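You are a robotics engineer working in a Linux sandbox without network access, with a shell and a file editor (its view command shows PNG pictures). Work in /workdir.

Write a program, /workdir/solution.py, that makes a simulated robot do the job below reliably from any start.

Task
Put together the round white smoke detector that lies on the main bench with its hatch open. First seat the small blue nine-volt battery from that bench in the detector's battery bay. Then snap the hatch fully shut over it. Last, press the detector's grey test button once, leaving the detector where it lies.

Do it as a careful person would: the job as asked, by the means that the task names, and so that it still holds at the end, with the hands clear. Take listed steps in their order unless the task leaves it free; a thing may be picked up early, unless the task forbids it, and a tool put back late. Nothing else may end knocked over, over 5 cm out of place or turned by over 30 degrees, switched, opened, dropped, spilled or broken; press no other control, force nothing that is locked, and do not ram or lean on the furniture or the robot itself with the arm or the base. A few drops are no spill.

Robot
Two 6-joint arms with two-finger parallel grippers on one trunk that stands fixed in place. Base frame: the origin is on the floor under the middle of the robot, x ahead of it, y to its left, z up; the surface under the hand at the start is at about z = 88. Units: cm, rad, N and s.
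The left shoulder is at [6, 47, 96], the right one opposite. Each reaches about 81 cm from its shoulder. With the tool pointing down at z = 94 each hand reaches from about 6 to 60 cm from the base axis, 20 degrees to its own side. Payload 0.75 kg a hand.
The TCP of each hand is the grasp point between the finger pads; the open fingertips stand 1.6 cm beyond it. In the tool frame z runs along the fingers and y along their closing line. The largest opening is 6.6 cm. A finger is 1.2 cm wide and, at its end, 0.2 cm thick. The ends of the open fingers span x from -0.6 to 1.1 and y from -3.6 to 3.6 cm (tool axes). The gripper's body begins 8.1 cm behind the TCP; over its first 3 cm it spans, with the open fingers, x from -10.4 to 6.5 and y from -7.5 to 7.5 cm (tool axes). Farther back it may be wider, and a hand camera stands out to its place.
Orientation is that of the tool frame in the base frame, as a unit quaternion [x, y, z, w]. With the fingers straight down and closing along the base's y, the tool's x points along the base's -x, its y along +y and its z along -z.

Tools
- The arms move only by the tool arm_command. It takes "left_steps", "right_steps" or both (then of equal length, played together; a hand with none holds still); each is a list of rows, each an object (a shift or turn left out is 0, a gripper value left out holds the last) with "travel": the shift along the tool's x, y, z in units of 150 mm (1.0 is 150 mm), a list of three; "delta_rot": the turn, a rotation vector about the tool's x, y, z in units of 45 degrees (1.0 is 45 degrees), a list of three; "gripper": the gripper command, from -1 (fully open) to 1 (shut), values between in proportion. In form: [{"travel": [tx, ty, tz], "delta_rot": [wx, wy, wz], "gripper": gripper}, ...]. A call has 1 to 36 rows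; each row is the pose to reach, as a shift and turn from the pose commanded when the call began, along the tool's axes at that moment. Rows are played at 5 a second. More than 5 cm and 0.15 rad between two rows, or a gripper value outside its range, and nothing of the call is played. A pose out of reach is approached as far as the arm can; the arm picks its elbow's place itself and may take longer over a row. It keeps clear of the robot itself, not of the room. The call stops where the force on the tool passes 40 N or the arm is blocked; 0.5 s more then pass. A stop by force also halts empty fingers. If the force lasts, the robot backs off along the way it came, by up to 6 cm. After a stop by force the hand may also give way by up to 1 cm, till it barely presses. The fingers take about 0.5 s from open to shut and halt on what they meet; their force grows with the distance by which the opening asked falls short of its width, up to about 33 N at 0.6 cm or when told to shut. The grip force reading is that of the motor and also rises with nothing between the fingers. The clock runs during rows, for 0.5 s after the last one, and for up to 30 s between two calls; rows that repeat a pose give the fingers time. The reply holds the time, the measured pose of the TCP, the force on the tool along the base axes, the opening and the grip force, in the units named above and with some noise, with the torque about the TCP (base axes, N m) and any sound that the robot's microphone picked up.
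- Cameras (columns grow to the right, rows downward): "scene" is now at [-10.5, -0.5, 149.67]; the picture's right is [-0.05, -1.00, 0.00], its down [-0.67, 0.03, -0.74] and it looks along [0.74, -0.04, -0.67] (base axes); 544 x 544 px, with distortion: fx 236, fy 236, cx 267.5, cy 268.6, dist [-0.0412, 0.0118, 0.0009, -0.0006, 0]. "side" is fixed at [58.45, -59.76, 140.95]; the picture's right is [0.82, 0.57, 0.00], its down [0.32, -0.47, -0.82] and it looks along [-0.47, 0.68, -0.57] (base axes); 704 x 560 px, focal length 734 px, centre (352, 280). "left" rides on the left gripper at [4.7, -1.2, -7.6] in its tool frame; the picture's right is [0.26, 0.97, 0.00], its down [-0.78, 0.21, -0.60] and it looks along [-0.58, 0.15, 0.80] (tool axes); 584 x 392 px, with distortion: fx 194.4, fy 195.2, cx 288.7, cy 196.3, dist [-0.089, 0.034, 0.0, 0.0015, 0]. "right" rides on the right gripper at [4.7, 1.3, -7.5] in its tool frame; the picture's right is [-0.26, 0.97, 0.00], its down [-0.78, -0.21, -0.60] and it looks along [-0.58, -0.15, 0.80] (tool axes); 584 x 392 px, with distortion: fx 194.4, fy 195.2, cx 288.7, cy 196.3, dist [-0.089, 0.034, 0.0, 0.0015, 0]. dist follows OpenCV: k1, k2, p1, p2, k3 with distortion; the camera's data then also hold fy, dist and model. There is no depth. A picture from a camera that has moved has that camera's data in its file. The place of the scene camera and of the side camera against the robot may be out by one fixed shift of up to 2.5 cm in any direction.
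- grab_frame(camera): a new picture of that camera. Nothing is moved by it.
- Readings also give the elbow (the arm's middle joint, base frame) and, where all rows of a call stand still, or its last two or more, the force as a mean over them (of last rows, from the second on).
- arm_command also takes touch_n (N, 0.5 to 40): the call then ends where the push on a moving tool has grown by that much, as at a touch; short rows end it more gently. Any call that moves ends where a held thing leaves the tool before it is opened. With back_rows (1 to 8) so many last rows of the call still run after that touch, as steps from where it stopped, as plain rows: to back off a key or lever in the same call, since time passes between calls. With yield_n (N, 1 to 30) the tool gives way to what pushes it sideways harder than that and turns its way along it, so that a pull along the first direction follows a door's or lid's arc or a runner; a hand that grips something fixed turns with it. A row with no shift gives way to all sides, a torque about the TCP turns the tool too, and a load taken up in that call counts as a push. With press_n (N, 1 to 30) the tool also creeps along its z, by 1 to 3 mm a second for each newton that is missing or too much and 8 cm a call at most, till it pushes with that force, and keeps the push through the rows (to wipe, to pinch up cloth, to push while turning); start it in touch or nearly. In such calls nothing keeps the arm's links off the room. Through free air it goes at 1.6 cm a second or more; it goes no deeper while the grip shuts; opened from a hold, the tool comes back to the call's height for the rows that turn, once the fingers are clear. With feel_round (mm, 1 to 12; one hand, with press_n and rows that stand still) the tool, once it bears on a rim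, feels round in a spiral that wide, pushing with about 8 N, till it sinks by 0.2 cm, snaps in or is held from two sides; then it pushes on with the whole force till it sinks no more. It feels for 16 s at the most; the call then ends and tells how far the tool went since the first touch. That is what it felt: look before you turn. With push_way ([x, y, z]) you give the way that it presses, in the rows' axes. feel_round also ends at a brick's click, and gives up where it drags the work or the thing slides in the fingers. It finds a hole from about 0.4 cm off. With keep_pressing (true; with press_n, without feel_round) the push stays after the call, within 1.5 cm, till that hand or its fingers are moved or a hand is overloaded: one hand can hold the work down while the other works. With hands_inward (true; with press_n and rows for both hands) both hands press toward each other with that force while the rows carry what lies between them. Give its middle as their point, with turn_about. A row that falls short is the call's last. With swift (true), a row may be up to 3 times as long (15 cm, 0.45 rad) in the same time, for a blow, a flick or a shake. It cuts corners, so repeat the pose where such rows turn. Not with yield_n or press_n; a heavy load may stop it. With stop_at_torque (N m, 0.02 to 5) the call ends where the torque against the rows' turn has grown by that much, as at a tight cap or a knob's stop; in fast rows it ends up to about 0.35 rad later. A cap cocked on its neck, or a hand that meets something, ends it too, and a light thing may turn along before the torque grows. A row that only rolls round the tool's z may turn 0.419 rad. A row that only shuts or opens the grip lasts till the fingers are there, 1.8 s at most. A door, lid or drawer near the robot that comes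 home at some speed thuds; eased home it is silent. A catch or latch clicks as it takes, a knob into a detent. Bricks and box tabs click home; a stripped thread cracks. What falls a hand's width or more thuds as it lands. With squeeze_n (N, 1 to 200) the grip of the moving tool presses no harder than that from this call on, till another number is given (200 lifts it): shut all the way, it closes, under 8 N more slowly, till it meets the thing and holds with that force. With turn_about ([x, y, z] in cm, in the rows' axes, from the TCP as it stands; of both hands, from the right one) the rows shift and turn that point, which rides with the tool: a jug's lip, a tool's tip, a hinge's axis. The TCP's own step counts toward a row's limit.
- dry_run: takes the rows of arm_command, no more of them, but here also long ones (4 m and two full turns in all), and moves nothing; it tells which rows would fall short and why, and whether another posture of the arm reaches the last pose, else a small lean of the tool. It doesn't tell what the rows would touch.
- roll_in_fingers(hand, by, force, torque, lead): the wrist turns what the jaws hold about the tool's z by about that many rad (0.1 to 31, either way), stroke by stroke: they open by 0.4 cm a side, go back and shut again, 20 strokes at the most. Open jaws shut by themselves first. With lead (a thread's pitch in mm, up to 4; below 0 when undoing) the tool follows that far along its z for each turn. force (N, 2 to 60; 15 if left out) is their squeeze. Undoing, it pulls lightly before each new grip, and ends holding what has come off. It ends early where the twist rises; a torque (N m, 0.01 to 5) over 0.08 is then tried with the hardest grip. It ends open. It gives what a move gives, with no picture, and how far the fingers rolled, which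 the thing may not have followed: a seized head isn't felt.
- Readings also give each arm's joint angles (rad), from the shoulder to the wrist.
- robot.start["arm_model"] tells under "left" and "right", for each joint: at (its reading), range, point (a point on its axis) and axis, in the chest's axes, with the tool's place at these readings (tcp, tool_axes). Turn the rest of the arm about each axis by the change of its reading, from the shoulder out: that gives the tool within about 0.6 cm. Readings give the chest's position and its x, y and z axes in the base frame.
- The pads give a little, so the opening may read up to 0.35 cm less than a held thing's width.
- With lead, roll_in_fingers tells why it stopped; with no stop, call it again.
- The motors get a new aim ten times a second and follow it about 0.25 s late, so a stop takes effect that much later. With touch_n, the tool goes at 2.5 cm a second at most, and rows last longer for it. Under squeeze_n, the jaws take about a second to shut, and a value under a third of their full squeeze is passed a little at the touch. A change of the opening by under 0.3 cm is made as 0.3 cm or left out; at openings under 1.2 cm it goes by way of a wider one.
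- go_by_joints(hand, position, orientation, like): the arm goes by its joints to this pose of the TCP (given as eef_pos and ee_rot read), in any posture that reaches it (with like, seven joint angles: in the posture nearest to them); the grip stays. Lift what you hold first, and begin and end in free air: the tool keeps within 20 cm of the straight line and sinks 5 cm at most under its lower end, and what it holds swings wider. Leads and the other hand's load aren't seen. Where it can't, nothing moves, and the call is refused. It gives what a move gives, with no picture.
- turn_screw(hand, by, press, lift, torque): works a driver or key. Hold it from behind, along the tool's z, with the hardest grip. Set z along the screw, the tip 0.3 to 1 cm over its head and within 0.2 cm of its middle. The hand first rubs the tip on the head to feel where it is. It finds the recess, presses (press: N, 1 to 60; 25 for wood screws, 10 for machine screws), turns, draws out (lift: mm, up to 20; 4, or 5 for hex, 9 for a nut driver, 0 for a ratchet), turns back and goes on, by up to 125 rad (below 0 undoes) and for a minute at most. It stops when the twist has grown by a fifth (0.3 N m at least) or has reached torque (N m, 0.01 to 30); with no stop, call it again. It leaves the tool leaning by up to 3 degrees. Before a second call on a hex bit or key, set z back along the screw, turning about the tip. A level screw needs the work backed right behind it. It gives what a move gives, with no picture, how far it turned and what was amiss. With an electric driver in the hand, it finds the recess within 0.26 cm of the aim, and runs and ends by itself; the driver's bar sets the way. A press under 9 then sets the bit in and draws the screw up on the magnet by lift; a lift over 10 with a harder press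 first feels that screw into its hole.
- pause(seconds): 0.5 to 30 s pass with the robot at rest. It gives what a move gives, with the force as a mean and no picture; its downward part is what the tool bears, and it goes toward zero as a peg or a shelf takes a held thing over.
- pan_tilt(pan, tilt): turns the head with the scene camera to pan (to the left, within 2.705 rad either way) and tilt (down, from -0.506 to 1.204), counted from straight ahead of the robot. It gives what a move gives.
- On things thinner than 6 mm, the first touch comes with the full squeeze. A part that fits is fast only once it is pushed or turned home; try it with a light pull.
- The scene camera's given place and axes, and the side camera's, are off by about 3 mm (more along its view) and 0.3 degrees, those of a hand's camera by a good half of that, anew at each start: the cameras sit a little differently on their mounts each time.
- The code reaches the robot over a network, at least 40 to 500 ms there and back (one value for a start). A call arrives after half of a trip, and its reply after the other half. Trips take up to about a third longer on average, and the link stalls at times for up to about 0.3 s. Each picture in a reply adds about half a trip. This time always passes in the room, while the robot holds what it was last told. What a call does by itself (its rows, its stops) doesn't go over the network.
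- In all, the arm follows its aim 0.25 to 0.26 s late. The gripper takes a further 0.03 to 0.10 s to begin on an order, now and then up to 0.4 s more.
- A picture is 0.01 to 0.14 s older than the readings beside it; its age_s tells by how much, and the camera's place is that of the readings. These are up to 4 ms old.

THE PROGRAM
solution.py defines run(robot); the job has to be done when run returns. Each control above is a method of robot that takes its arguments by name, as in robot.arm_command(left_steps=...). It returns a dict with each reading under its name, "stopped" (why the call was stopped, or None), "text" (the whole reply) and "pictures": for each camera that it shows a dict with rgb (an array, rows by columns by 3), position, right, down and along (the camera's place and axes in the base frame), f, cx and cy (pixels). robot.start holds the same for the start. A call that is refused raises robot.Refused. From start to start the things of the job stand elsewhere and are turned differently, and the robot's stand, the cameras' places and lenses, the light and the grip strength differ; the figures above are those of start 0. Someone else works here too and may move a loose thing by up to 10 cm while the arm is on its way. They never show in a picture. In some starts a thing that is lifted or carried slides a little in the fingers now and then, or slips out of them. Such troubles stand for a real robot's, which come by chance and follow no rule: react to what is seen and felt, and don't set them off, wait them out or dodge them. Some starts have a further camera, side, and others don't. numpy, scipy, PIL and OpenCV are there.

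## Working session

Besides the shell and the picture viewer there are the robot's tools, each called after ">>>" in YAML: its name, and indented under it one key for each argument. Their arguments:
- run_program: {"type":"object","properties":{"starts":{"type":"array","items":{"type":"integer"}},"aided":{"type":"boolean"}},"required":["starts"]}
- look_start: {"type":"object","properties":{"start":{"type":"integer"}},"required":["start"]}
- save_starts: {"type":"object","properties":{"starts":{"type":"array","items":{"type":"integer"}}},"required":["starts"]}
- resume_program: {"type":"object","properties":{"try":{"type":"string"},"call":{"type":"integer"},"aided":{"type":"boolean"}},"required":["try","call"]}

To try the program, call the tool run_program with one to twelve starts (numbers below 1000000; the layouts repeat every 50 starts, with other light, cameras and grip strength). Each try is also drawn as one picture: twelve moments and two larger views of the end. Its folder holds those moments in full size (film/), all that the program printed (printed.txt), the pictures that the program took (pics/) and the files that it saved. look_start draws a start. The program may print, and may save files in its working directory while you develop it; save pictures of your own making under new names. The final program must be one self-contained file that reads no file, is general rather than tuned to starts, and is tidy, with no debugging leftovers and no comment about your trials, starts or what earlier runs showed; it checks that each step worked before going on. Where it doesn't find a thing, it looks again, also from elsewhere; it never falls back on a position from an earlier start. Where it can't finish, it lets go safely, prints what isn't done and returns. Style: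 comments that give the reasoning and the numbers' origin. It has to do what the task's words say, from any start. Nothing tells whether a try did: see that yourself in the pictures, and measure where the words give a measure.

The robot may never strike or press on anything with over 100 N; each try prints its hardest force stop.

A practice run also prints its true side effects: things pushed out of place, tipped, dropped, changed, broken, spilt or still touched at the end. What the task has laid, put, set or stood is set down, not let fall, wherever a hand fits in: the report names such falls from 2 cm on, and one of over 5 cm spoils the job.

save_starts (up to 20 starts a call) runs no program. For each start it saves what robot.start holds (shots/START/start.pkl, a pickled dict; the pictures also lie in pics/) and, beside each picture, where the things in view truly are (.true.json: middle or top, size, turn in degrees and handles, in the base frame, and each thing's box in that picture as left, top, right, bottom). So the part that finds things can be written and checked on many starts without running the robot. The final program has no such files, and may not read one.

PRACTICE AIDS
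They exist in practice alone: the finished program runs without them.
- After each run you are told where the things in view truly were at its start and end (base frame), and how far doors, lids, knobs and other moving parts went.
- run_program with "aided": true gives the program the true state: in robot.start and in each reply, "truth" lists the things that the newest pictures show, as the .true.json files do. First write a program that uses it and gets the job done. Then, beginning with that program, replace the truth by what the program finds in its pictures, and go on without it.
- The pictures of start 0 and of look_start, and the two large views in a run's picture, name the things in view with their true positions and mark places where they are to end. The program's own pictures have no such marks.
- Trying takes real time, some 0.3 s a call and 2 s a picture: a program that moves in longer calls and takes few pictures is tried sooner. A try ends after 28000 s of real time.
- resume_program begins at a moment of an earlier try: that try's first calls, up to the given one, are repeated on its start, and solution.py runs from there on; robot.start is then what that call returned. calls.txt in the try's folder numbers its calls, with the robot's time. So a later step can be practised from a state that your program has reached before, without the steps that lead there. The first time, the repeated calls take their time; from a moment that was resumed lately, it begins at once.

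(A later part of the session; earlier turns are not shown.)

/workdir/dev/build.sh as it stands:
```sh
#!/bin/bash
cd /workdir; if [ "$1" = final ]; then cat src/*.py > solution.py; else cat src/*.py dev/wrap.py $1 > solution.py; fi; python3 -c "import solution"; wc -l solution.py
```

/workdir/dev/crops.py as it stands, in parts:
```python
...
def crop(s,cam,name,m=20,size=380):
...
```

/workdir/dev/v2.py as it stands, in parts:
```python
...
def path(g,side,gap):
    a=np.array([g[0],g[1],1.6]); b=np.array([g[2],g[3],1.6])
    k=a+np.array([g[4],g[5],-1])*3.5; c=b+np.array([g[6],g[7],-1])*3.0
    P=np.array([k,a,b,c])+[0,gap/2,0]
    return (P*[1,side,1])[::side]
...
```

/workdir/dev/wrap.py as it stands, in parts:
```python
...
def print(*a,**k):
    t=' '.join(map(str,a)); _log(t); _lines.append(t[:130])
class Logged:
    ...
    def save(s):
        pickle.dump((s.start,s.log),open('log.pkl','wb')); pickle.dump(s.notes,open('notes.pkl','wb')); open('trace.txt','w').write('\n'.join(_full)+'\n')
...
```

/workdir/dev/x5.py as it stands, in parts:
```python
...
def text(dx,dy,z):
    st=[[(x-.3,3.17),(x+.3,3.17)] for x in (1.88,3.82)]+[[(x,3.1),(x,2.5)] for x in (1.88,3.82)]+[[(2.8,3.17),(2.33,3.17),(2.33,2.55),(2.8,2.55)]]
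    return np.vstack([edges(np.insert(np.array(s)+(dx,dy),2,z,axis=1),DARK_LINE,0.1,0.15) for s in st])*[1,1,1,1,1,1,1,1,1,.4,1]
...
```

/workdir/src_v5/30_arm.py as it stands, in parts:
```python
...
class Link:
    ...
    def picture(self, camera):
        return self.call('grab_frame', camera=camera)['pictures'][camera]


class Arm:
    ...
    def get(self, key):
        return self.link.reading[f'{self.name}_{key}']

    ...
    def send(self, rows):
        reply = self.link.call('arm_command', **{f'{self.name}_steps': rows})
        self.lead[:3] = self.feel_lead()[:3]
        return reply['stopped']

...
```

```bash
cd /workdir && tr '\n' ';' < runs/038_start215/calls.txt | sed 's/arm_command/A/g; s/grab_frame/G/g'; echo; ls runs/038_start215/pics | grep png | tr '\n' ' '; ls runs/038_start215/film; python3 - <<'E'
from PIL import Image, ImageDraw
import glob,os
ps=sorted(glob.glob('/workdir/runs/038_start215/pics/*.png'))
ps=[p for p in ps if not os.path.basename(p).startswith(('000','001','002'))]
W,H=320,215
n=len(ps); C=5
im=Image.new('RGB',(W*C,H*((n+C-1)//C)))
for i,p in enumerate(ps):
    a=Image.open(p).convert('RGB')
    a=a.crop((112,120,432,335)) if 'scene' in p else a.resize((W,H))
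    im.paste(a,(W*(i%C),H*(i//C)))
    ImageDraw.Draw(im).text((W*(i%C)+3,H*(i//C)+3),os.path.basename(p),fill=(255,0,0))
im.save('/workdir/dev/a.png')
E
```

```text
1 0.1 s G;2 0.2 s G;3 2.7 s A;4 5.1 s A;5 6.3 s pan_tilt;6 6.4 s G;7 11.6 s A;8 11.7 s G;9 14.3 s A;10 14.4 s G;11 23.1 s A;12 27.5 s A;13 27.6 s G;14 29.7 s A;15 29.8 s G;16 31.8 s A;17 31.9 s G;18 37.9 s A;19 39.3 s A;20 41.5 s A;21 41.6 s G;22 43.5 s A;23 46.0 s A;24 46.1 s G;25 54.3 s A;26 54.4 s G;27 58.9 s A;28 58.9 s G;29 61.4 s A;30 61.5 s G;31 63.7 s A;32 63.8 s G;33 65.4 s A;34 67.3 s A;35 68.9 s A;36 69.0 s G;37 73.7 s A;38 73.8 s G;39 77.2 s A;40 77.3 s G;41 79.1 s A;42 79.2 s G;43 81.2 s A;44 81.3 s G;45 83.6 s A;46 85.2 s A;47 86.7 s A;48 86.8 s G;49 89.8 s A;50 92.3 s A;51 93.9 s A;52 95.7 s A;53 95.8 s G;54 101.7 s A;55 101.8 s G;56 104.6 s A;57 112.4 s A;58 116.6 s A;59 116.7 s G;60 121.1 s A;61 121.2 s G;62 122.9 s A;63 125.3 s A;64 126.8 s A;65 128.6 s A;66 135.8 s A;
000_left.png 000_right.png 000_scene.png 000_side.png 001_left.png 002_right.png 007_scene.png 010_right.png 012_right.png 016_right.png 019_right.png 021_right.png 026_right.png 030_right.png 033_right.png 035_right.png 038_right.png 040_right.png 045_right.png 048_right.png 050_right.png 053_right.png 055_right.png 060_right.png 066_right.png 069_right.png 074_right.png 077_right.png 00_0s.png
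01_6s.png
02_23s.png
03_30s.png
04_43s.png
05_61s.png
06_74s.png
07_85s.png
08_102s.png
09_112s.png
10_129s.png
11_136s.png
```

View /workdir/dev/a.png

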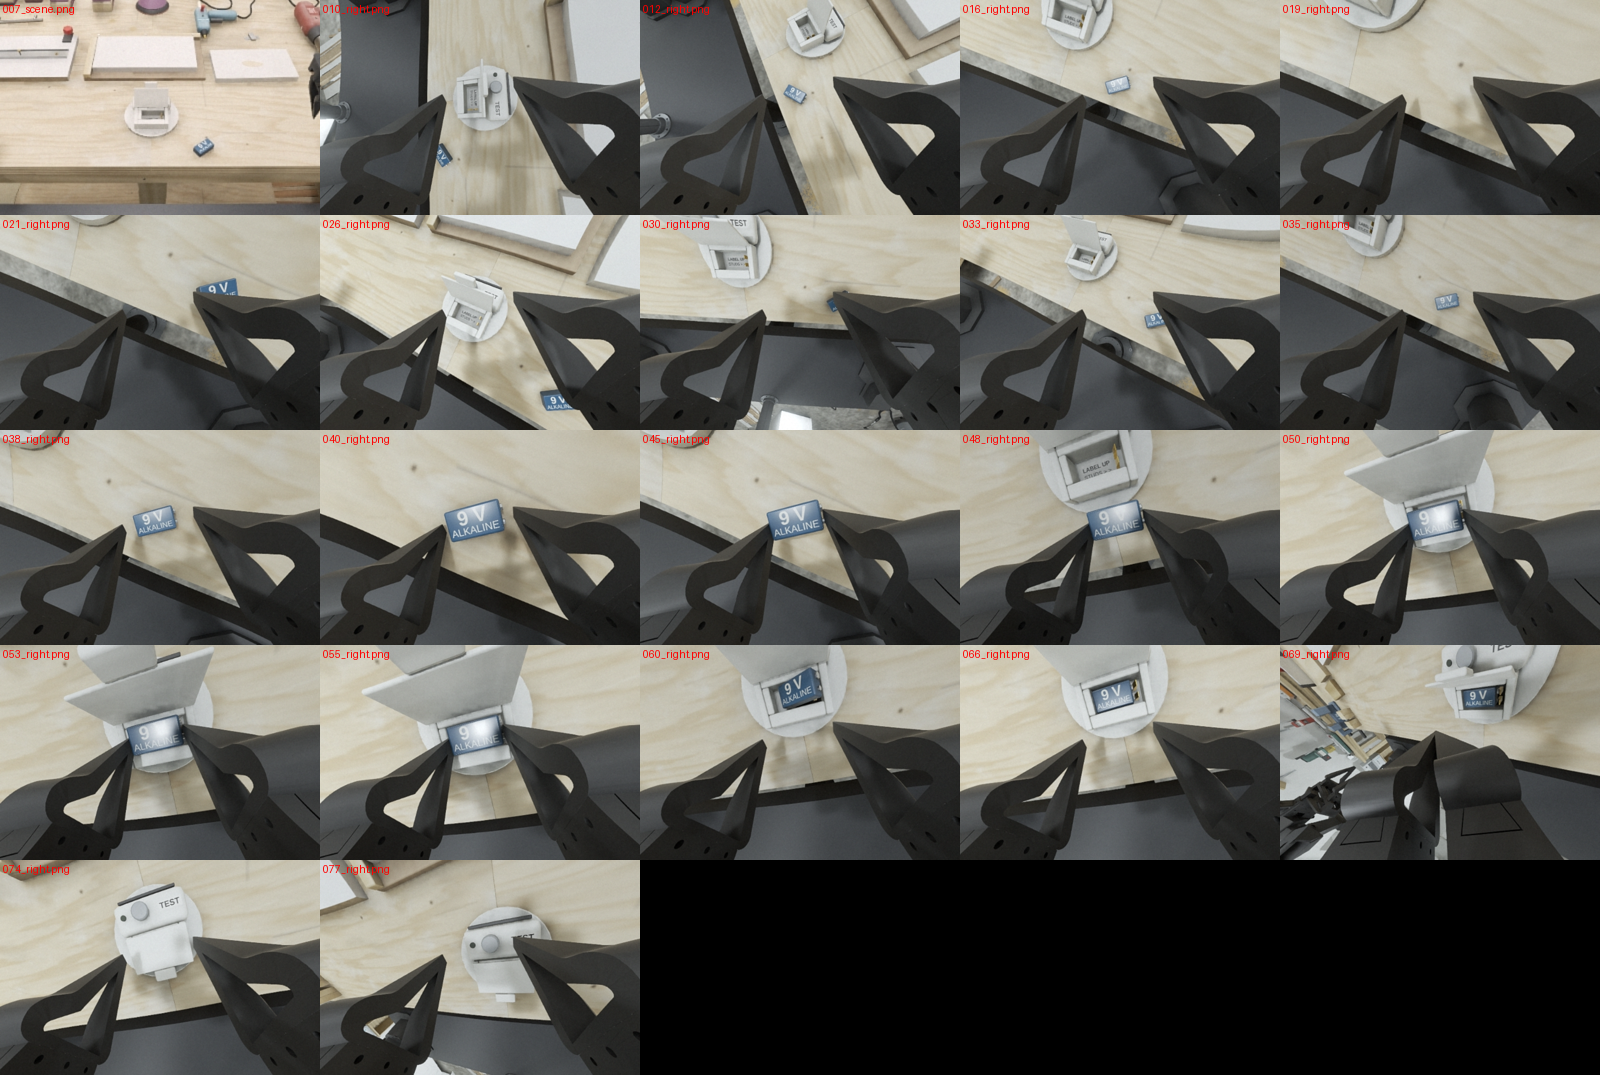

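```bash
cd /workdir && cp solution.py dev/solution_final_038.py && cat > solution.py <<'E'
def run(robot):
    s = robot.start
    print(s.get('stopped'))
    print(s['text'][:1200])
E
```

```text
(no output)
```

>>> resume_program:
  try: "038_start215"
  call: 56

```text
start 215: the program ran to its end; ended at 105 s after 0 calls; force stops 1, the hardest at 40 N; side effects: none; picture: runs/039_start215/film.png
truly, at the start (base frame, cm): nine-volt battery middle [29.8, -12.6, 88.8], turned -53.0 degrees; detector battery bay top [38.0, -0.1, 89.2], turned -90.0 degrees; battery hatch middle [41.1, 0.0, 94.8], turned to 105.0 degrees (shut 0.0, open 105.0); detector test button middle [43.0, 1.0, 92.2], slid to -0.0 (shut 0.0, open 0.4); battery contact springs middle [38.0, -2.5, 90.2], slid to -0.0 (shut 0.0, open 0.5); smoke detector middle [40.0, 0.0, 89.8], turned -90.0 degrees; filled trim board middle [60.0, -30.0, 88.9], turned -88.0 degrees; marked drawer front middle [64.0, 2.0, 90.1], turned -90.0 degrees
truly, at the end (base frame, cm): nine-volt battery middle [37.9, -0.1, 90.0], turned -90.0 degrees; detector battery bay top [38.0, -0.2, 89.2], turned -90.0 degrees; battery hatch middle [41.1, -0.1, 94.8], turned to 105.0 degrees (shut 0.0, open 105.0); detector test button middle [43.0, 0.9, 92.2], slid to -0.0 (shut 0.0, open 0.4); battery contact springs middle [38.0, -2.7, 90.2], slid to 0.08 (shut 0.0, open 0.5); smoke detector middle [40.0, -0.1, 89.8], turned -90.0 degrees; marked drawer front middle [64.0, 2.0, 90.1], turned -90.0 degrees; filled trim board middle [60.0, -30.0, 88.9], turned -88.0 degrees; freshly glued block middle [31.0, 74.0, 90.5], turned -88.0 degrees
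truly, parts that move: battery hatch turns from 0 (shut) to 105 (open) degrees: 105 at the start, 105 to 105 on the way, 105 at the end; detector test button slides from 0 (shut) to 4 (open) mm: -0 at the start, -0 to -0 on the way, -0 at the end; battery contact springs slides from 0 (shut) to 5 (open) mm: -0 at the start, -0 to 0.8 on the way, 0.8 at the end
None
clock: 104.6
left_eef_pos: [24.0, 33.23, 107.97]
left_ee_rot: [0.001, 1.0, -0.008, 0.007]
left_ft_force: [1.1, 0.0, 0.9]
left_mean force: [0.47, -0.82, 0.02]
left_ft_torque: [0.02, 0.01, 0.01]
left_finger_gap: 6.59
left_gripper_force: 0.1
left_joint angles: [0.649, -0.449, 0.0, 1.943, 0.003, 1.628, 0.648]
left_elbow: [-0.09, 51.61, 125.6]
right_eef_pos: [37.49, -0.65, 101.56]
right_ee_rot: [0.956, 0.026, 0.02, -0.291]
right_ft_force: [16.5, 16.6, 3.7]
right_mean force: [16.1, 16.51, 3.53]
right_ft_torque: [-0.11, 0.28, 0.11]
right_finger_gap: 0.0
right_gripper_force: 20.5
right_joint angles: [0.848, 0.396, 0.0, 1.283, 0.424, 1.023, -2.492]
right_elbow: [17.29, -34.21, 121.38]
right joints allow a turn about the tool's z of: [5.411, -0.524]
chest position: [0.02, 0.0, 96.01]
chest axes: [[1.0, 0.0, 0.0], [0.0, 1.0, 0.0], [0.0, 0.0, 1.0]]
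head pan, tilt: [0.0, 0.949]
stops so far: 1, the hardest at 40 N
```

```bash
cd /workdir && dev/build.sh final && md5sum solution.py dev/solution_final_038.py
```

```text
1626 solution.py
0e7b6c6e5bd63c9cc2cebf6a345ab0ae  solution.py
0e7b6c6e5bd63c9cc2cebf6a345ab0ae  dev/solution_final_038.py
```

```bash
cd /workdir && cat > solution.py <<'E'
def run(robot):
    s = robot.start
    print(s.get('stopped'))
    print('\n'.join(l for l in s['text'].splitlines() if not l.startswith(('left', 'chest', 'head'))))
E
```

```text
(no output)
```

>>> resume_program:
  try: "038_start215"
  call: 22

```text
start 215: the program ran to its end; ended at 43 s after 0 calls; force stops 0; side effects: none; picture: runs/040_start215/film.png
truly, at the start (base frame, cm): nine-volt battery middle [29.8, -12.6, 88.8], turned -53.0 degrees; detector battery bay top [38.0, -0.1, 89.2], turned -90.0 degrees; battery hatch middle [41.1, 0.0, 94.8], turned to 105.0 degrees (shut 0.0, open 105.0); detector test button middle [43.0, 1.0, 92.2], slid to -0.0 (shut 0.0, open 0.4); battery contact springs middle [38.0, -2.5, 90.2], slid to -0.0 (shut 0.0, open 0.5); smoke detector middle [40.0, 0.0, 89.8], turned -90.0 degrees; filled trim board middle [60.0, -30.0, 88.9], turned -88.0 degrees; marked drawer front middle [64.0, 2.0, 90.1], turned -90.0 degrees
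truly, at the end (base frame, cm): nine-volt battery middle [31.1, -21.2, 88.8], turned -54.0 degrees; detector battery bay top [38.0, -0.1, 89.2], turned -90.0 degrees; battery hatch middle [41.1, 0.0, 94.8], turned to 105.0 degrees (shut 0.0, open 105.0); detector test button middle [43.0, 1.0, 92.2], slid to -0.0 (shut 0.0, open 0.4); battery contact springs middle [38.0, -2.5, 90.2], slid to -0.0 (shut 0.0, open 0.5); smoke detector middle [40.0, 0.0, 89.8], turned -90.0 degrees; marked drawer front middle [64.0, 2.0, 90.1], turned -90.0 degrees; filled trim board middle [60.0, -30.0, 88.9], turned -88.0 degrees; freshly glued block middle [31.0, 74.0, 90.5], turned -88.0 degrees
truly, parts that move: battery hatch turns from 0 (shut) to 105 (open) degrees: 105 at the start, 105 to 105 on the way, 105 at the end; detector test button slides from 0 (shut) to 4 (open) mm: -0 at the start, -0 to -0 on the way, -0 at the end; battery contact springs slides from 0 (shut) to 5 (open) mm: -0 at the start, -0 to -0 on the way, -0 at the end
None
clock: 43.5
right_eef_pos: [37.46, -3.85, 103.35]
right_ee_rot: [0.869, 0.323, 0.358, -0.109]
right_ft_force: [0.2, -1.3, -9.4]
right_mean force: [-0.73, -2.01, -9.14]
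right_ft_torque: [0.27, -0.18, 0.09]
right_finger_gap: 6.59
right_gripper_force: 0.1
right_joint angles: [1.038, 0.175, 0.0, 1.625, -0.443, 0.661, -2.56]
right_elbow: [11.59, -37.51, 124.48]
right joints allow a turn about the tool's z of: [5.585, -0.524]
```

```bash
cd /workdir && cp solution.py dev/probe.py && dev/build.sh final && md5sum solution.py
```

```text
1626 solution.py
0e7b6c6e5bd63c9cc2cebf6a345ab0ae  solution.py
```

```bash
cd /workdir && cp dev/probe.py solution.py
```

```text
(no output)
```

>>> resume_program:
  try: "038_start215"
  call: 50

```text
start 215: the program ran to its end; ended at 92 s after 0 calls; force stops 1, the hardest at 40 N; side effects: cell is still touched; picture: runs/041_start215/film.png
truly, at the start (base frame, cm): nine-volt battery middle [29.8, -12.6, 88.8], turned -53.0 degrees; detector battery bay top [38.0, -0.1, 89.2], turned -90.0 degrees; battery hatch middle [41.1, 0.0, 94.8], turned to 105.0 degrees (shut 0.0, open 105.0); detector test button middle [43.0, 1.0, 92.2], slid to -0.0 (shut 0.0, open 0.4); battery contact springs middle [38.0, -2.5, 90.2], slid to -0.0 (shut 0.0, open 0.5); smoke detector middle [40.0, 0.0, 89.8], turned -90.0 degrees; filled trim board middle [60.0, -30.0, 88.9], turned -88.0 degrees; marked drawer front middle [64.0, 2.0, 90.1], turned -90.0 degrees
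truly, at the end (base frame, cm): nine-volt battery middle [38.0, -0.1, 90.0], turned -90.0 degrees; detector battery bay top [38.0, -0.2, 89.2], turned -90.0 degrees; battery hatch middle [41.1, -0.1, 94.8], turned to 105.0 degrees (shut 0.0, open 105.0); detector test button middle [43.0, 0.9, 92.2], slid to -0.0 (shut 0.0, open 0.4); battery contact springs middle [38.0, -2.7, 90.2], slid to 0.08 (shut 0.0, open 0.5); smoke detector middle [40.0, -0.1, 89.8], turned -90.0 degrees; marked drawer front middle [64.0, 2.0, 90.1], turned -90.0 degrees; filled trim board middle [60.0, -30.0, 88.9], turned -88.0 degrees; freshly glued block middle [31.0, 74.0, 90.5], turned -88.0 degrees
truly, parts that move: battery hatch turns from 0 (shut) to 105 (open) degrees: 105 at the start, 105 to 105 on the way, 105 at the end; detector test button slides from 0 (shut) to 4 (open) mm: -0 at the start, -0 to -0 on the way, -0 at the end; battery contact springs slides from 0 (shut) to 5 (open) mm: -0 at the start, -0 to 0.8 on the way, 0.8 at the end
stopped in row 10 (right hand): the force on the tool passed its limit at 40 N (the readings are from after the stop); the commanded pose is now the measured one
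clock: 92.3
right_eef_pos: [37.24, 0.07, 93.12]
right_ee_rot: [0.977, 0.03, 0.209, -0.016]
right_ft_force: [4.8, 11.1, 3.4]
right_ft_torque: [-0.22, 0.18, -0.11]
right_finger_gap: 0.0
right_gripper_force: 0.1
right_joint angles: [1.107, 0.614, 0.0, 1.147, -0.382, 1.168, -1.984]
right_elbow: [15.89, -27.2, 117.12]
right joints allow a turn about the tool's z of: [5.061, -1.047]
stops so far: 1, the hardest at 40 N
stopped in row 10 (right hand): the force on the tool passed its limit at 40 N (the readings are from after the stop); the commanded pose is now the measured one
```

```bash
cd /workdir && dev/build.sh final && md5sum solution.py
```

```text
1626 solution.py
0e7b6c6e5bd63c9cc2cebf6a345ab0ae  solution.py
```

>>> run_program:
  starts: [252,255,258,261,264,268,270,276,279,286,288,296]
  aided: false

```text
start 252: the program ran to its end; ended at 158 s after 75 calls; force stops 0; side effects: none; picture: runs/042_start252/film.png
truly, at the start (base frame, cm): nine-volt battery middle [46.6, -29.9, 88.8], turned 50.0 degrees; detector battery bay top [38.0, -0.1, 89.2], turned -90.0 degrees; battery hatch middle [41.1, 0.0, 94.8], turned to 105.0 degrees (shut 0.0, open 105.0); detector test button middle [43.0, 1.0, 92.2], slid to -0.0 (shut 0.0, open 0.4); smoke detector middle [40.0, 0.0, 89.8], turned -90.0 degrees; marked drawer front middle [64.0, 2.0, 90.1], turned -90.0 degrees; filled trim board middle [60.0, -30.0, 88.9], turned -88.0 degrees
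truly, at the end (base frame, cm): nine-volt battery middle [37.7, 0.0, 90.0], turned -90.0 degrees; detector battery bay top [37.9, -0.1, 89.2], turned -90.0 degrees; battery hatch middle [37.0, 0.0, 91.6], turned to -0.0 degrees (shut 0.0, open 105.0); detector test button middle [42.9, 1.0, 92.2], slid to -0.0 (shut 0.0, open 0.4); filled trim board middle [60.0, -30.0, 88.9], turned -88.0 degrees; mitred return piece middle [57.0, -50.0, 88.9], turned -90.0 degrees; freshly filled sample board middle [35.0, -68.0, 88.9], turned -93.0 degrees; smoke detector middle [39.9, 0.0, 89.8], turned -90.0 degrees; right runner screw middle [64.0, 29.0, 89.6], slid to 1.4 (shut 0.0, open 1.4); mitred return piece middle [57.0, -57.5, 88.9], turned -85.0 degrees; freshly glued block middle [31.0, 74.0, 90.5], turned -88.0 degrees
truly, parts that move: battery hatch turns from 0 (shut) to 105 (open) degrees: 105 at the start, -0 to 105 on the way, -0 at the end; detector test button slides from 0 (shut) to 4 (open) mm: -0 at the start, -0 to 4 on the way, -0 at the end; right runner screw slides from 0 (shut) to 14 (open) mm: 14 at the start, 14 to 14 on the way, 14 at the end; battery contact springs slides from 0 (shut) to 5 (open) mm: -0 at the start, -0 to 0.8 on the way, 0.8 at the end; glue gun trigger slides from 0 (shut) to 9 (open) mm: -0 at the start, -0 to -0 on the way, -0 at the end; heat gun trigger slides from 0 (shut) to 7 (open) mm: -0 at the start, -0 to -0 on the way, -0 at the end; glue gun switch turns from -25 (shut) to 25 (open) degrees: -25 at the start, -25 to -25 on the way, -25 at the end
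Trying again: the battery has slipped from the fingers.
Done: the battery is seated, the hatch is shut and the test button has been pressed.

start 255: the program ran to its end; ended at 181 s after 93 calls; force stops 0; side effects: none; picture: runs/042_start255/film.png
truly, at the start (base frame, cm): nine-volt battery middle [44.6, -1.2, 88.8], turned 18.0 degrees; detector battery bay top [38.0, 9.9, 89.2], turned -90.0 degrees; battery hatch middle [41.1, 10.0, 94.8], turned to 105.0 degrees (shut 0.0, open 105.0); detector test button middle [43.0, 11.0, 92.2], slid to -0.0 (shut 0.0, open 0.4); battery contact springs middle [38.0, 7.5, 90.2], slid to -0.0 (shut 0.0, open 0.5); smoke detector middle [40.0, 10.0, 89.8], turned -90.0 degrees; marked drawer front middle [64.0, 12.0, 90.1], turned -90.0 degrees; filled trim board middle [60.0, -20.0, 88.9], turned -88.0 degrees
truly, at the end (base frame, cm): nine-volt battery middle [37.9, 10.4, 90.0], turned -90.0 degrees; detector battery bay top [37.8, 10.3, 89.2], turned -90.0 degrees; battery hatch middle [36.8, 10.4, 91.6], turned to -0.0 degrees (shut 0.0, open 105.0); detector test button middle [42.8, 11.3, 92.2], slid to -0.0 (shut 0.0, open 0.4); smoke detector middle [39.8, 10.4, 89.8], turned -90.0 degrees; battery contact springs middle [37.8, 7.7, 90.2], slid to 0.08 (shut 0.0, open 0.5); freshly filled sample board middle [35.0, -58.0, 88.9], turned -93.0 degrees; mitred return piece middle [57.0, -40.0, 88.9], turned -90.0 degrees; mitred return piece middle [57.0, -47.5, 88.9], turned -85.0 degrees; filled trim board middle [60.0, -20.0, 88.9], turned -88.0 degrees
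truly, parts that move: battery hatch turns from 0 (shut) to 105 (open) degrees: 105 at the start, -0 to 105 on the way, -0 at the end; detector test button slides from 0 (shut) to 4 (open) mm: -0 at the start, -0 to 4 on the way, -0 at the end; battery contact springs slides from 0 (shut) to 5 (open) mm: -0 at the start, -0 to 2.3 on the way, 0.8 at the end; glue gun switch turns from -25 (shut) to 25 (open) degrees: -25 at the start, -25 to -25 on the way, -25 at the end; glue gun trigger slides from 0 (shut) to 9 (open) mm: -0 at the start, -0 to -0 on the way, -0 at the end
Trying again: the battery is not where it was.
Done: the battery is seated, the hatch is shut and the test button has been pressed.

start 258: the program ran to its end; ended at 149 s after 71 calls; force stops 0; side effects: none; picture: runs/042_start258/film.png
truly, at the start (base frame, cm): nine-volt battery middle [29.4, -15.3, 88.8], turned -53.0 degrees; detector battery bay top [38.0, -0.1, 89.2], turned -90.0 degrees; battery hatch middle [41.1, 0.0, 94.8], turned to 105.0 degrees (shut 0.0, open 105.0); detector test button middle [43.0, 1.0, 92.2], slid to -0.0 (shut 0.0, open 0.4); battery contact springs middle [38.0, -2.5, 90.2], slid to -0.0 (shut 0.0, open 0.5); smoke detector middle [40.0, 0.0, 89.8], turned -90.0 degrees; marked drawer front middle [64.0, 2.0, 90.1], turned -90.0 degrees; filled trim board middle [60.0, -30.0, 88.9], turned -88.0 degrees
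truly, at the end (base frame, cm): nine-volt battery middle [37.9, 0.0, 90.0], turned -90.0 degrees; detector battery bay top [37.9, -0.1, 89.2], turned -90.0 degrees; battery hatch middle [37.0, 0.0, 91.6], turned to -0.0 degrees (shut 0.0, open 105.0); detector test button middle [42.9, 1.0, 92.2], slid to -0.0 (shut 0.0, open 0.4); battery contact springs middle [37.9, -2.6, 90.2], slid to 0.08 (shut 0.0, open 0.5); filled trim board middle [60.0, -30.0, 88.9], turned -88.0 degrees; mitred return piece middle [57.0, -50.0, 88.9], turned -90.0 degrees; smoke detector middle [39.9, 0.0, 89.8], turned -90.0 degrees; freshly filled sample board middle [35.0, -68.0, 88.9], turned -93.0 degrees; freshly glued block middle [31.0, 74.0, 90.5], turned -88.0 degrees; mitred return piece middle [57.0, -57.5, 88.9], turned -85.0 degrees
truly, parts that move: battery hatch turns from 0 (shut) to 105 (open) degrees: 105 at the start, -0 to 105 on the way, -0 at the end; detector test button slides from 0 (shut) to 4 (open) mm: -0 at the start, -0 to 4 on the way, -0 at the end; battery contact springs slides from 0 (shut) to 5 (open) mm: -0 at the start, -0 to 1.9 on the way, 0.8 at the end; glue gun switch turns from -25 (shut) to 25 (open) degrees: -25 at the start, -25 to -25 on the way, -25 at the end; glue gun trigger slides from 0 (shut) to 9 (open) mm: -0 at the start, -0 to -0 on the way, -0 at the end
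Trying again: the battery is not where it was.
Done: the battery is seated, the hatch is shut and the test button has been pressed.

start 261: the program ran to its end; ended at 227 s after 100 calls; force stops 0; side effects: none; picture: runs/042_start261/film.png
truly, at the start (base frame, cm): nine-volt battery middle [43.6, -9.5, 88.8], turned 99.0 degrees; detector battery bay top [33.0, 9.9, 89.2], turned -90.0 degrees; battery hatch middle [36.1, 10.0, 94.8], turned to 105.0 degrees (shut 0.0, open 105.0); detector test button middle [38.0, 11.0, 92.2], slid to -0.0 (shut 0.0, open 0.4); smoke detector middle [35.0, 10.0, 89.8], turned -90.0 degrees; battery contact springs middle [33.0, 7.5, 90.2], slid to -0.0 (shut 0.0, open 0.5); marked drawer front middle [59.0, 12.0, 90.1], turned -90.0 degrees; filled trim board middle [55.0, -20.0, 88.9], turned -88.0 degrees; mitred return piece middle [52.0, -40.0, 88.9], turned -90.0 degrees
truly, at the end (base frame, cm): nine-volt battery middle [33.0, 10.8, 90.0], turned -92.0 degrees; detector battery bay top [32.9, 10.6, 89.2], turned -92.0 degrees; battery hatch middle [32.0, 10.8, 91.6], turned to -0.0 degrees (shut 0.0, open 105.0); detector test button middle [38.0, 11.6, 92.2], slid to -0.0 (shut 0.0, open 0.4); smoke detector middle [35.0, 10.7, 89.8], turned -92.0 degrees; battery contact springs middle [32.9, 8.1, 90.2], slid to 0.08 (shut 0.0, open 0.5); freshly filled sample board middle [30.0, -58.0, 88.9], turned -93.0 degrees; mitred return piece middle [52.0, -40.0, 88.9], turned -90.0 degrees; mitred return piece middle [52.0, -47.5, 88.9], turned -85.0 degrees; filled trim board middle [55.0, -20.0, 88.9], turned -88.0 degrees; marked drawer front middle [59.0, 12.0, 90.1], turned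 -90.0 degrees
truly, parts that move: battery hatch turns from 0 (shut) to 105 (open) degrees: 105 at the start, -0 to 105 on the way, -0 at the end; detector test button slides from 0 (shut) to 4 (open) mm: -0 at the start, -0 to 4 on the way, -0 at the end; battery contact springs slides from 0 (shut) to 5 (open) mm: -0 at the start, -0 to 0.9 on the way, 0.8 at the end; glue gun switch turns from -25 (shut) to 25 (open) degrees: -25 at the start, -25 to -25 on the way, -25 at the end; glue gun trigger slides from 0 (shut) to 9 (open) mm: -0 at the start, -0 to -0 on the way, -0 at the end; middle runner screw slides from 0 (shut) to 14 (open) mm: 0 at the start, 0 to 0 on the way, 0 at the end
Trying again: there is less room for this grip than it seemed.
Trying again: the battery has slipped from the fingers.
Done: the battery is seated, the hatch is shut and the test button has been pressed.

start 264: the program ran to its end; ended at 160 s after 73 calls; force stops 0; side effects: none; picture: runs/042_start264/film.png
truly, at the start (base frame, cm): nine-volt battery middle [34.3, -13.9, 88.8], turned -110.0 degrees; detector battery bay top [38.0, 9.9, 89.2], turned -90.0 degrees; battery hatch middle [41.1, 10.0, 94.8], turned to 105.0 degrees (shut 0.0, open 105.0); detector test button middle [43.0, 11.0, 92.2], slid to -0.0 (shut 0.0, open 0.4); battery contact springs middle [38.0, 7.5, 90.2], slid to -0.0 (shut 0.0, open 0.5); smoke detector middle [40.0, 10.0, 89.8], turned -90.0 degrees; marked drawer front middle [64.0, 12.0, 90.1], turned -90.0 degrees; filled trim board middle [60.0, -20.0, 88.9], turned -88.0 degrees
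truly, at the end (base frame, cm): nine-volt battery middle [37.9, 10.6, 90.0], turned -92.0 degrees; detector battery bay top [37.8, 10.4, 89.2], turned -92.0 degrees; battery hatch middle [36.9, 10.6, 91.6], turned to -0.0 degrees (shut 0.0, open 105.0); detector test button middle [42.9, 11.4, 92.2], slid to -0.0 (shut 0.0, open 0.4); freshly filled sample board middle [35.0, -58.0, 88.9], turned -93.0 degrees; smoke detector middle [39.8, 10.5, 89.8], turned -92.0 degrees; battery contact springs middle [37.7, 7.9, 90.2], slid to 0.08 (shut 0.0, open 0.5); mitred return piece middle [57.0, -40.0, 88.9], turned -90.0 degrees; mitred return piece middle [57.0, -47.5, 88.9], turned -85.0 degrees; filled trim board middle [60.0, -20.0, 88.9], turned -88.0 degrees
truly, parts that move: battery hatch turns from 0 (shut) to 105 (open) degrees: 105 at the start, -0 to 105 on the way, -0 at the end; detector test button slides from 0 (shut) to 4 (open) mm: -0 at the start, -0 to 4 on the way, -0 at the end; battery contact springs slides from 0 (shut) to 5 (open) mm: -0 at the start, -0 to 1.1 on the way, 0.8 at the end
Done: the battery is seated, the hatch is shut and the test button has been pressed.

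start 268: the program ran to its end; ended at 130 s after 63 calls; force stops 0; side effects: none; picture: runs/042_start268/film.png
truly, at the start (base frame, cm): nine-volt battery middle [35.0, -15.4, 88.8], turned -18.0 degrees; detector battery bay top [38.0, 4.9, 89.2], turned -90.0 degrees; battery hatch middle [41.1, 5.0, 94.8], turned to 105.0 degrees (shut 0.0, open 105.0); detector test button middle [43.0, 6.0, 92.2], slid to -0.0 (shut 0.0, open 0.4); battery contact springs middle [38.0, 2.5, 90.2], slid to -0.0 (shut 0.0, open 0.5); smoke detector middle [40.0, 5.0, 89.8], turned -90.0 degrees; filled trim board middle [60.0, -25.0, 88.9], turned -88.0 degrees; marked drawer front middle [64.0, 7.0, 90.1], turned -90.0 degrees
truly, at the end (base frame, cm): nine-volt battery middle [38.1, 5.2, 90.0], turned -90.0 degrees; detector battery bay top [38.0, 5.0, 89.2], turned -90.0 degrees; battery hatch middle [37.0, 5.1, 91.6], turned to -0.0 degrees (shut 0.0, open 105.0); detector test button middle [43.0, 6.1, 92.2], slid to -0.0 (shut 0.0, open 0.4); freshly filled sample board middle [35.0, -63.0, 88.9], turned -93.0 degrees; smoke detector middle [40.0, 5.1, 89.8], turned -90.0 degrees; battery contact springs middle [38.0, 2.5, 90.2], slid to 0.08 (shut 0.0, open 0.5); mitred return piece middle [57.0, -45.0, 88.9], turned -90.0 degrees; filled trim board middle [60.0, -25.0, 88.9], turned -88.0 degrees; mitred return piece middle [57.0, -52.5, 88.9], turned -85.0 degrees
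truly, parts that move: battery hatch turns from 0 (shut) to 105 (open) degrees: 105 at the start, 0 to 105 on the way, -0 at the end; detector test button slides from 0 (shut) to 4 (open) mm: -0 at the start, -0 to 4 on the way, -0 at the end; battery contact springs slides from 0 (shut) to 5 (open) mm: -0 at the start, -0 to 1.9 on the way, 0.8 at the end
Done: the battery is seated, the hatch is shut and the test button has been pressed.

start 270: the program ran to its end; ended at 115 s after 59 calls; force stops 0; side effects: none; picture: runs/042_start270/film.png
truly, at the start (base frame, cm): nine-volt battery middle [37.9, -18.6, 88.8], turned 51.0 degrees; detector battery bay top [33.0, -0.1, 89.2], turned -90.0 degrees; battery hatch middle [36.1, 0.0, 94.8], turned to 105.0 degrees (shut 0.0, open 105.0); detector test button middle [38.0, 1.0, 92.2], slid to -0.0 (shut 0.0, open 0.4); battery contact springs middle [33.0, -2.5, 90.2], slid to -0.0 (shut 0.0, open 0.5); smoke detector middle [35.0, 0.0, 89.8], turned -90.0 degrees; filled trim board middle [55.0, -30.0, 88.9], turned -88.0 degrees; marked drawer front middle [59.0, 2.0, 90.1], turned -90.0 degrees; mitred return piece middle [52.0, -50.0, 88.9], turned -90.0 degrees
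truly, at the end (base frame, cm): nine-volt battery middle [33.1, 0.2, 90.0], turned -90.0 degrees; detector battery bay top [33.0, 0.0, 89.2], turned -90.0 degrees; battery hatch middle [32.1, 0.1, 91.6], turned to -0.0 degrees (shut 0.0, open 105.0); detector test button middle [38.0, 1.1, 92.2], slid to -0.0 (shut 0.0, open 0.4); battery contact springs middle [33.0, -2.5, 90.2], slid to 0.08 (shut 0.0, open 0.5); filled trim board middle [55.0, -30.0, 88.9], turned -88.0 degrees; mitred return piece middle [52.0, -50.0, 88.9], turned -90.0 degrees; smoke detector middle [35.0, 0.1, 89.8], turned -90.0 degrees; freshly filled sample board middle [30.0, -68.0, 88.9], turned -93.0 degrees; mitred return piece middle [52.0, -57.5, 88.9], turned -85.0 degrees; freshly glued block middle [26.0, 74.0, 90.5], turned -88.0 degrees; dark pine sample middle [42.5, 69.0, 89.0], turned -87.0 degrees; freshly glued block middle [32.0, 74.0, 90.5], turned -90.0 degrees
truly, parts that move: battery hatch turns from 0 (shut) to 105 (open) degrees: 105 at the start, -0 to 105 on the way, -0 at the end; detector test button slides from 0 (shut) to 4 (open) mm: -0 at the start, -0 to 4 on the way, -0 at the end; battery contact springs slides from 0 (shut) to 5 (open) mm: -0 at the start, -0 to 0.8 on the way, 0.8 at the end; glue gun switch turns from -25 (shut) to 25 (open) degrees: -25 at the start, -25 to -25 on the way, -25 at the end; glue gun trigger slides from 0 (shut) to 9 (open) mm: -0 at the start, -0 to -0 on the way, -0 at the end
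Done: the battery is seated, the hatch is shut and the test button has been pressed.

start 276: the program ran to its end; ended at 213 s after 93 calls; force stops 0; side effects: none; picture: runs/042_start276/film.png
truly, at the start (base frame, cm): nine-volt battery middle [49.5, -7.1, 88.8], turned -28.0 degrees; detector battery bay top [43.0, 9.9, 89.2], turned -90.0 degrees; battery hatch middle [46.1, 10.0, 94.8], turned to 105.0 degrees (shut 0.0, open 105.0); detector test button middle [48.0, 11.0, 92.2], slid to -0.0 (shut 0.0, open 0.4); battery contact springs middle [43.0, 7.5, 90.2], slid to -0.0 (shut 0.0, open 0.5); smoke detector middle [45.0, 10.0, 89.8], turned -90.0 degrees; marked drawer front middle [69.0, 12.0, 90.1], turned -90.0 degrees; filled trim board middle [65.0, -20.0, 88.9], turned -88.0 degrees
truly, at the end (base frame, cm): nine-volt battery middle [43.1, 10.1, 90.0], turned -90.0 degrees; detector battery bay top [43.0, 10.0, 89.2], turned -90.0 degrees; battery hatch middle [42.0, 10.1, 91.6], turned to -0.0 degrees (shut 0.0, open 105.0); detector test button middle [48.0, 11.0, 92.2], slid to -0.0 (shut 0.0, open 0.4); freshly filled sample board middle [40.0, -58.0, 88.9], turned -93.0 degrees; smoke detector middle [45.0, 10.1, 89.8], turned -90.0 degrees; battery contact springs middle [43.0, 7.5, 90.2], slid to 0.08 (shut 0.0, open 0.5); mitred return piece middle [62.0, -40.0, 88.9], turned -90.0 degrees; mitred return piece middle [62.0, -47.5, 88.9], turned -85.0 degrees
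truly, parts that move: battery hatch turns from 0 (shut) to 105 (open) degrees: 105 at the start, -0 to 105 on the way, -0 at the end; detector test button slides from 0 (shut) to 4 (open) mm: -0 at the start, -0 to 4 on the way, -0 at the end; battery contact springs slides from 0 (shut) to 5 (open) mm: -0 at the start, -0 to 0.9 on the way, 0.8 at the end; glue gun trigger slides from 0 (shut) to 9 (open) mm: -0 at the start, -0 to -0 on the way, -0 at the end; glue gun switch turns from -25 (shut) to 25 (open) degrees: -25 at the start, -25 to -25 on the way, -25 at the end
Trying again: the battery is not where it was.
Done: the battery is seated, the hatch is shut and the test button has been pressed.

start 279: the program ran to its end; ended at 131 s after 67 calls; force stops 0; side effects: none; picture: runs/042_start279/film.png
truly, at the start (base frame, cm): nine-volt battery middle [33.0, -21.2, 88.8], turned -110.0 degrees; detector battery bay top [38.0, 4.9, 89.2], turned -90.0 degrees; battery hatch middle [41.1, 5.0, 94.8], turned to 105.0 degrees (shut 0.0, open 105.0); detector test button middle [43.0, 6.0, 92.2], slid to -0.0 (shut 0.0, open 0.4); battery contact springs middle [38.0, 2.5, 90.2], slid to -0.0 (shut 0.0, open 0.5); smoke detector middle [40.0, 5.0, 89.8], turned -90.0 degrees; filled trim board middle [60.0, -25.0, 88.9], turned -88.0 degrees; marked drawer front middle [64.0, 7.0, 90.1], turned -90.0 degrees
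truly, at the end (base frame, cm): nine-volt battery middle [38.1, 4.8, 90.0], turned -90.0 degrees; detector battery bay top [37.9, 4.7, 89.2], turned -90.0 degrees; battery hatch middle [37.0, 4.8, 91.6], turned to -0.0 degrees (shut 0.0, open 105.0); detector test button middle [42.9, 5.8, 92.2], slid to -0.0 (shut 0.0, open 0.4); freshly filled sample board middle [35.0, -63.0, 88.9], turned -93.0 degrees; smoke detector middle [39.9, 4.8, 89.8], turned -90.0 degrees; battery contact springs middle [38.0, 2.2, 90.2], slid to 0.08 (shut 0.0, open 0.5); mitred return piece middle [57.0, -45.0, 88.9], turned -90.0 degrees; filled trim board middle [60.0, -25.0, 88.9], turned -88.0 degrees; mitred return piece middle [57.0, -52.5, 88.9], turned -85.0 degrees
truly, parts that move: battery hatch turns from 0 (shut) to 105 (open) degrees: 105 at the start, -0 to 105 on the way, -0 at the end; detector test button slides from 0 (shut) to 4 (open) mm: -0 at the start, -0 to 4 on the way, -0 at the end; battery contact springs slides from 0 (shut) to 5 (open) mm: -0 at the start, -0 to 0.8 on the way, 0.8 at the end; glue gun switch turns from -25 (shut) to 25 (open) degrees: -25 at the start, -25 to -25 on the way, -25 at the end; glue gun trigger slides from 0 (shut) to 9 (open) mm: -0 at the start, -0 to -0 on the way, -0 at the end; right runner screw slides from 0 (shut) to 14 (open) mm: 14 at the start, 14 to 14 on the way, 14 at the end; middle runner screw slides from 0 (shut) to 14 (open) mm: 0 at the start, 0 to 0 on the way, 0 at the end
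Trying again: the battery has slipped from the fingers.
Done: the battery is seated, the hatch is shut and the test button has been pressed.

start 286: the program ran to its end; ended at 168 s after 74 calls; force stops 0; side effects: none; picture: runs/042_start286/film.png
truly, at the start (base frame, cm): nine-volt battery middle [33.5, -14.2, 88.8], turned -88.0 degrees; detector battery bay top [38.0, 14.9, 89.2], turned -90.0 degrees; battery hatch middle [41.1, 15.0, 94.8], turned to 105.0 degrees (shut 0.0, open 105.0); detector test button middle [43.0, 16.0, 92.2], slid to -0.0 (shut 0.0, open 0.4); battery contact springs middle [38.0, 12.5, 90.2], slid to -0.0 (shut 0.0, open 0.5); smoke detector middle [40.0, 15.0, 89.8], turned -90.0 degrees; filled trim board middle [60.0, -15.0, 88.9], turned -88.0 degrees; marked drawer front middle [64.0, 17.0, 90.1], turned -90.0 degrees; right runner screw middle [64.0, 44.0, 89.6], slid to 1.4 (shut 0.0, open 1.4)
truly, at the end (base frame, cm): nine-volt battery middle [37.9, 15.0, 90.0], turned -90.0 degrees; detector battery bay top [38.0, 14.9, 89.2], turned -90.0 degrees; battery hatch middle [37.0, 15.0, 91.6], turned to -0.0 degrees (shut 0.0, open 105.0); detector test button middle [43.0, 16.0, 92.2], slid to -0.0 (shut 0.0, open 0.4); freshly filled sample board middle [35.0, -53.0, 88.9], turned -93.0 degrees; smoke detector middle [40.0, 15.0, 89.8], turned -90.0 degrees; battery contact springs middle [38.0, 12.4, 90.2], slid to 0.08 (shut 0.0, open 0.5); mitred return piece middle [57.0, -35.0, 88.9], turned -90.0 degrees; mitred return piece middle [57.0, -42.5, 88.9], turned -85.0 degrees; filled trim board middle [60.0, -15.0, 88.9], turned -88.0 degrees
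truly, parts that move: battery hatch turns from 0 (shut) to 105 (open) degrees: 105 at the start, -0 to 105 on the way, -0 at the end; detector test button slides from 0 (shut) to 4 (open) mm: -0 at the start, -0 to 4 on the way, -0 at the end; battery contact springs slides from 0 (shut) to 5 (open) mm: -0 at the start, -0 to 0.8 on the way, 0.8 at the end; right runner screw slides from 0 (shut) to 14 (open) mm: 14 at the start, 14 to 14 on the way, 14 at the end
Done: the battery is seated, the hatch is shut and the test button has been pressed.

start 288: the program ran to its end; ended at 140 s after 78 calls; force stops 0; side effects: none; picture: runs/042_start288/film.png
truly, at the start (base frame, cm): nine-volt battery middle [41.7, -15.5, 88.8], turned -19.0 degrees; detector battery bay top [33.0, 9.9, 89.2], turned -90.0 degrees; battery hatch middle [36.1, 10.0, 94.8], turned to 105.0 degrees (shut 0.0, open 105.0); detector test button middle [38.0, 11.0, 92.2], slid to -0.0 (shut 0.0, open 0.4); battery contact springs middle [33.0, 7.5, 90.2], slid to -0.0 (shut 0.0, open 0.5); smoke detector middle [35.0, 10.0, 89.8], turned -90.0 degrees; filled trim board middle [55.0, -20.0, 88.9], turned -88.0 degrees; marked drawer front middle [59.0, 12.0, 90.1], turned -90.0 degrees; mitred return piece middle [52.0, -40.0, 88.9], turned -90.0 degrees
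truly, at the end (base frame, cm): nine-volt battery middle [32.9, 10.2, 90.0], turned -90.0 degrees; detector battery bay top [32.9, 10.0, 89.2], turned -90.0 degrees; battery hatch middle [32.0, 10.1, 91.6], turned to -0.0 degrees (shut 0.0, open 105.0); detector test button middle [37.9, 11.1, 92.2], slid to -0.0 (shut 0.0, open 0.4); freshly filled sample board middle [30.0, -58.0, 88.9], turned -93.0 degrees; smoke detector middle [34.9, 10.1, 89.8], turned -90.0 degrees; battery contact springs middle [32.9, 7.5, 90.2], slid to 0.08 (shut 0.0, open 0.5); mitred return piece middle [52.0, -40.0, 88.9], turned -90.0 degrees; mitred return piece middle [52.0, -47.5, 88.9], turned -85.0 degrees; filled trim board middle [55.0, -20.0, 88.9], turned -88.0 degrees; marked drawer front middle [59.0, 12.0, 90.1], turned -90.0 degrees
truly, parts that move: battery hatch turns from 0 (shut) to 105 (open) degrees: 105 at the start, -0 to 105 on the way, -0 at the end; detector test button slides from 0 (shut) to 4 (open) mm: -0 at the start, -0 to 3.5 on the way, -0 at the end; battery contact springs slides from 0 (shut) to 5 (open) mm: -0 at the start, -0 to 1.1 on the way, 0.8 at the end; glue gun switch turns from -25 (shut) to 25 (open) degrees: -25 at the start, -25 to -25 on the way, -25 at the end; glue gun trigger slides from 0 (shut) to 9 (open) mm: -0 at the start, -0 to -0 on the way, -0 at the end; right runner screw slides from 0 (shut) to 14 (open) mm: 14 at the start, 14 to 14 on the way, 14 at the end
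Done: the battery is seated, the hatch is shut and the test button has been pressed.

start 296: the program ran to its end; ended at 144 s after 70 calls; force stops 0; side effects: none; picture: runs/042_start296/film.png
truly, at the start (base frame, cm): nine-volt battery middle [33.5, -19.2, 88.8], turned 90.0 degrees; detector battery bay top [38.0, 4.9, 89.2], turned -90.0 degrees; battery hatch middle [41.1, 5.0, 94.8], turned to 105.0 degrees (shut 0.0, open 105.0); detector test button middle [43.0, 6.0, 92.2], slid to -0.0 (shut 0.0, open 0.4); battery contact springs middle [38.0, 2.5, 90.2], slid to -0.0 (shut 0.0, open 0.5); smoke detector middle [40.0, 5.0, 89.8], turned -90.0 degrees; filled trim board middle [60.0, -25.0, 88.9], turned -88.0 degrees; marked drawer front middle [64.0, 7.0, 90.1], turned -90.0 degrees
truly, at the end (base frame, cm): nine-volt battery middle [38.0, 5.2, 90.0], turned -90.0 degrees; detector battery bay top [38.1, 5.1, 89.2], turned -90.0 degrees; battery hatch middle [37.1, 5.2, 91.6], turned to -0.0 degrees (shut 0.0, open 105.0); detector test button middle [43.1, 6.2, 92.2], slid to -0.0 (shut 0.0, open 0.4); freshly filled sample board middle [35.0, -63.0, 88.9], turned -93.0 degrees; smoke detector middle [40.1, 5.2, 89.8], turned -90.0 degrees; battery contact springs middle [38.1, 2.6, 90.2], slid to 0.08 (shut 0.0, open 0.5); mitred return piece middle [57.0, -45.0, 88.9], turned -90.0 degrees; filled trim board middle [60.0, -25.0, 88.9], turned -88.0 degrees; mitred return piece middle [57.0, -52.5, 88.9], turned -85.0 degrees
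truly, parts that move: battery hatch turns from 0 (shut) to 105 (open) degrees: 105 at the start, -0 to 105 on the way, -0 at the end; detector test button slides from 0 (shut) to 4 (open) mm: -0 at the start, -0 to 4 on the way, -0 at the end; battery contact springs slides from 0 (shut) to 5 (open) mm: -0 at the start, -0 to 2.3 on the way, 0.8 at the end; glue gun switch turns from -25 (shut) to 25 (open) degrees: -25 at the start, -25 to -25 on the way, -25 at the end
Done: the battery is seated, the hatch is shut and the test button has been pressed.
```

```bash
cd /workdir && md5sum solution.py runs/042_start288/solution.py runs/038_start215/solution.py && grep -nE "open\(|pickle|truth|\.save|imwrite" solution.py; tail -6 runs/042_start288/calls.txt; grep -h "Trying" runs/038_*/printed.txt runs/042_*/printed.txt | sort | uniq -c
```

```text
0e7b6c6e5bd63c9cc2cebf6a345ab0ae  solution.py
0e7b6c6e5bd63c9cc2cebf6a345ab0ae  runs/042_start288/solution.py
0e7b6c6e5bd63c9cc2cebf6a345ab0ae  runs/038_start215/solution.py
73 125.9 s grab_frame
74 127.5 s arm_command
75 130.1 s arm_command
76 131.4 s arm_command
77 133.0 s arm_command
78 140.0 s arm_command
      4 Trying again: the battery has slipped from the fingers.
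      1 Trying again: the battery is not in sight.
      6 Trying again: the battery is not where it was.
      1 Trying again: there is less room for this grip than it seemed.
```

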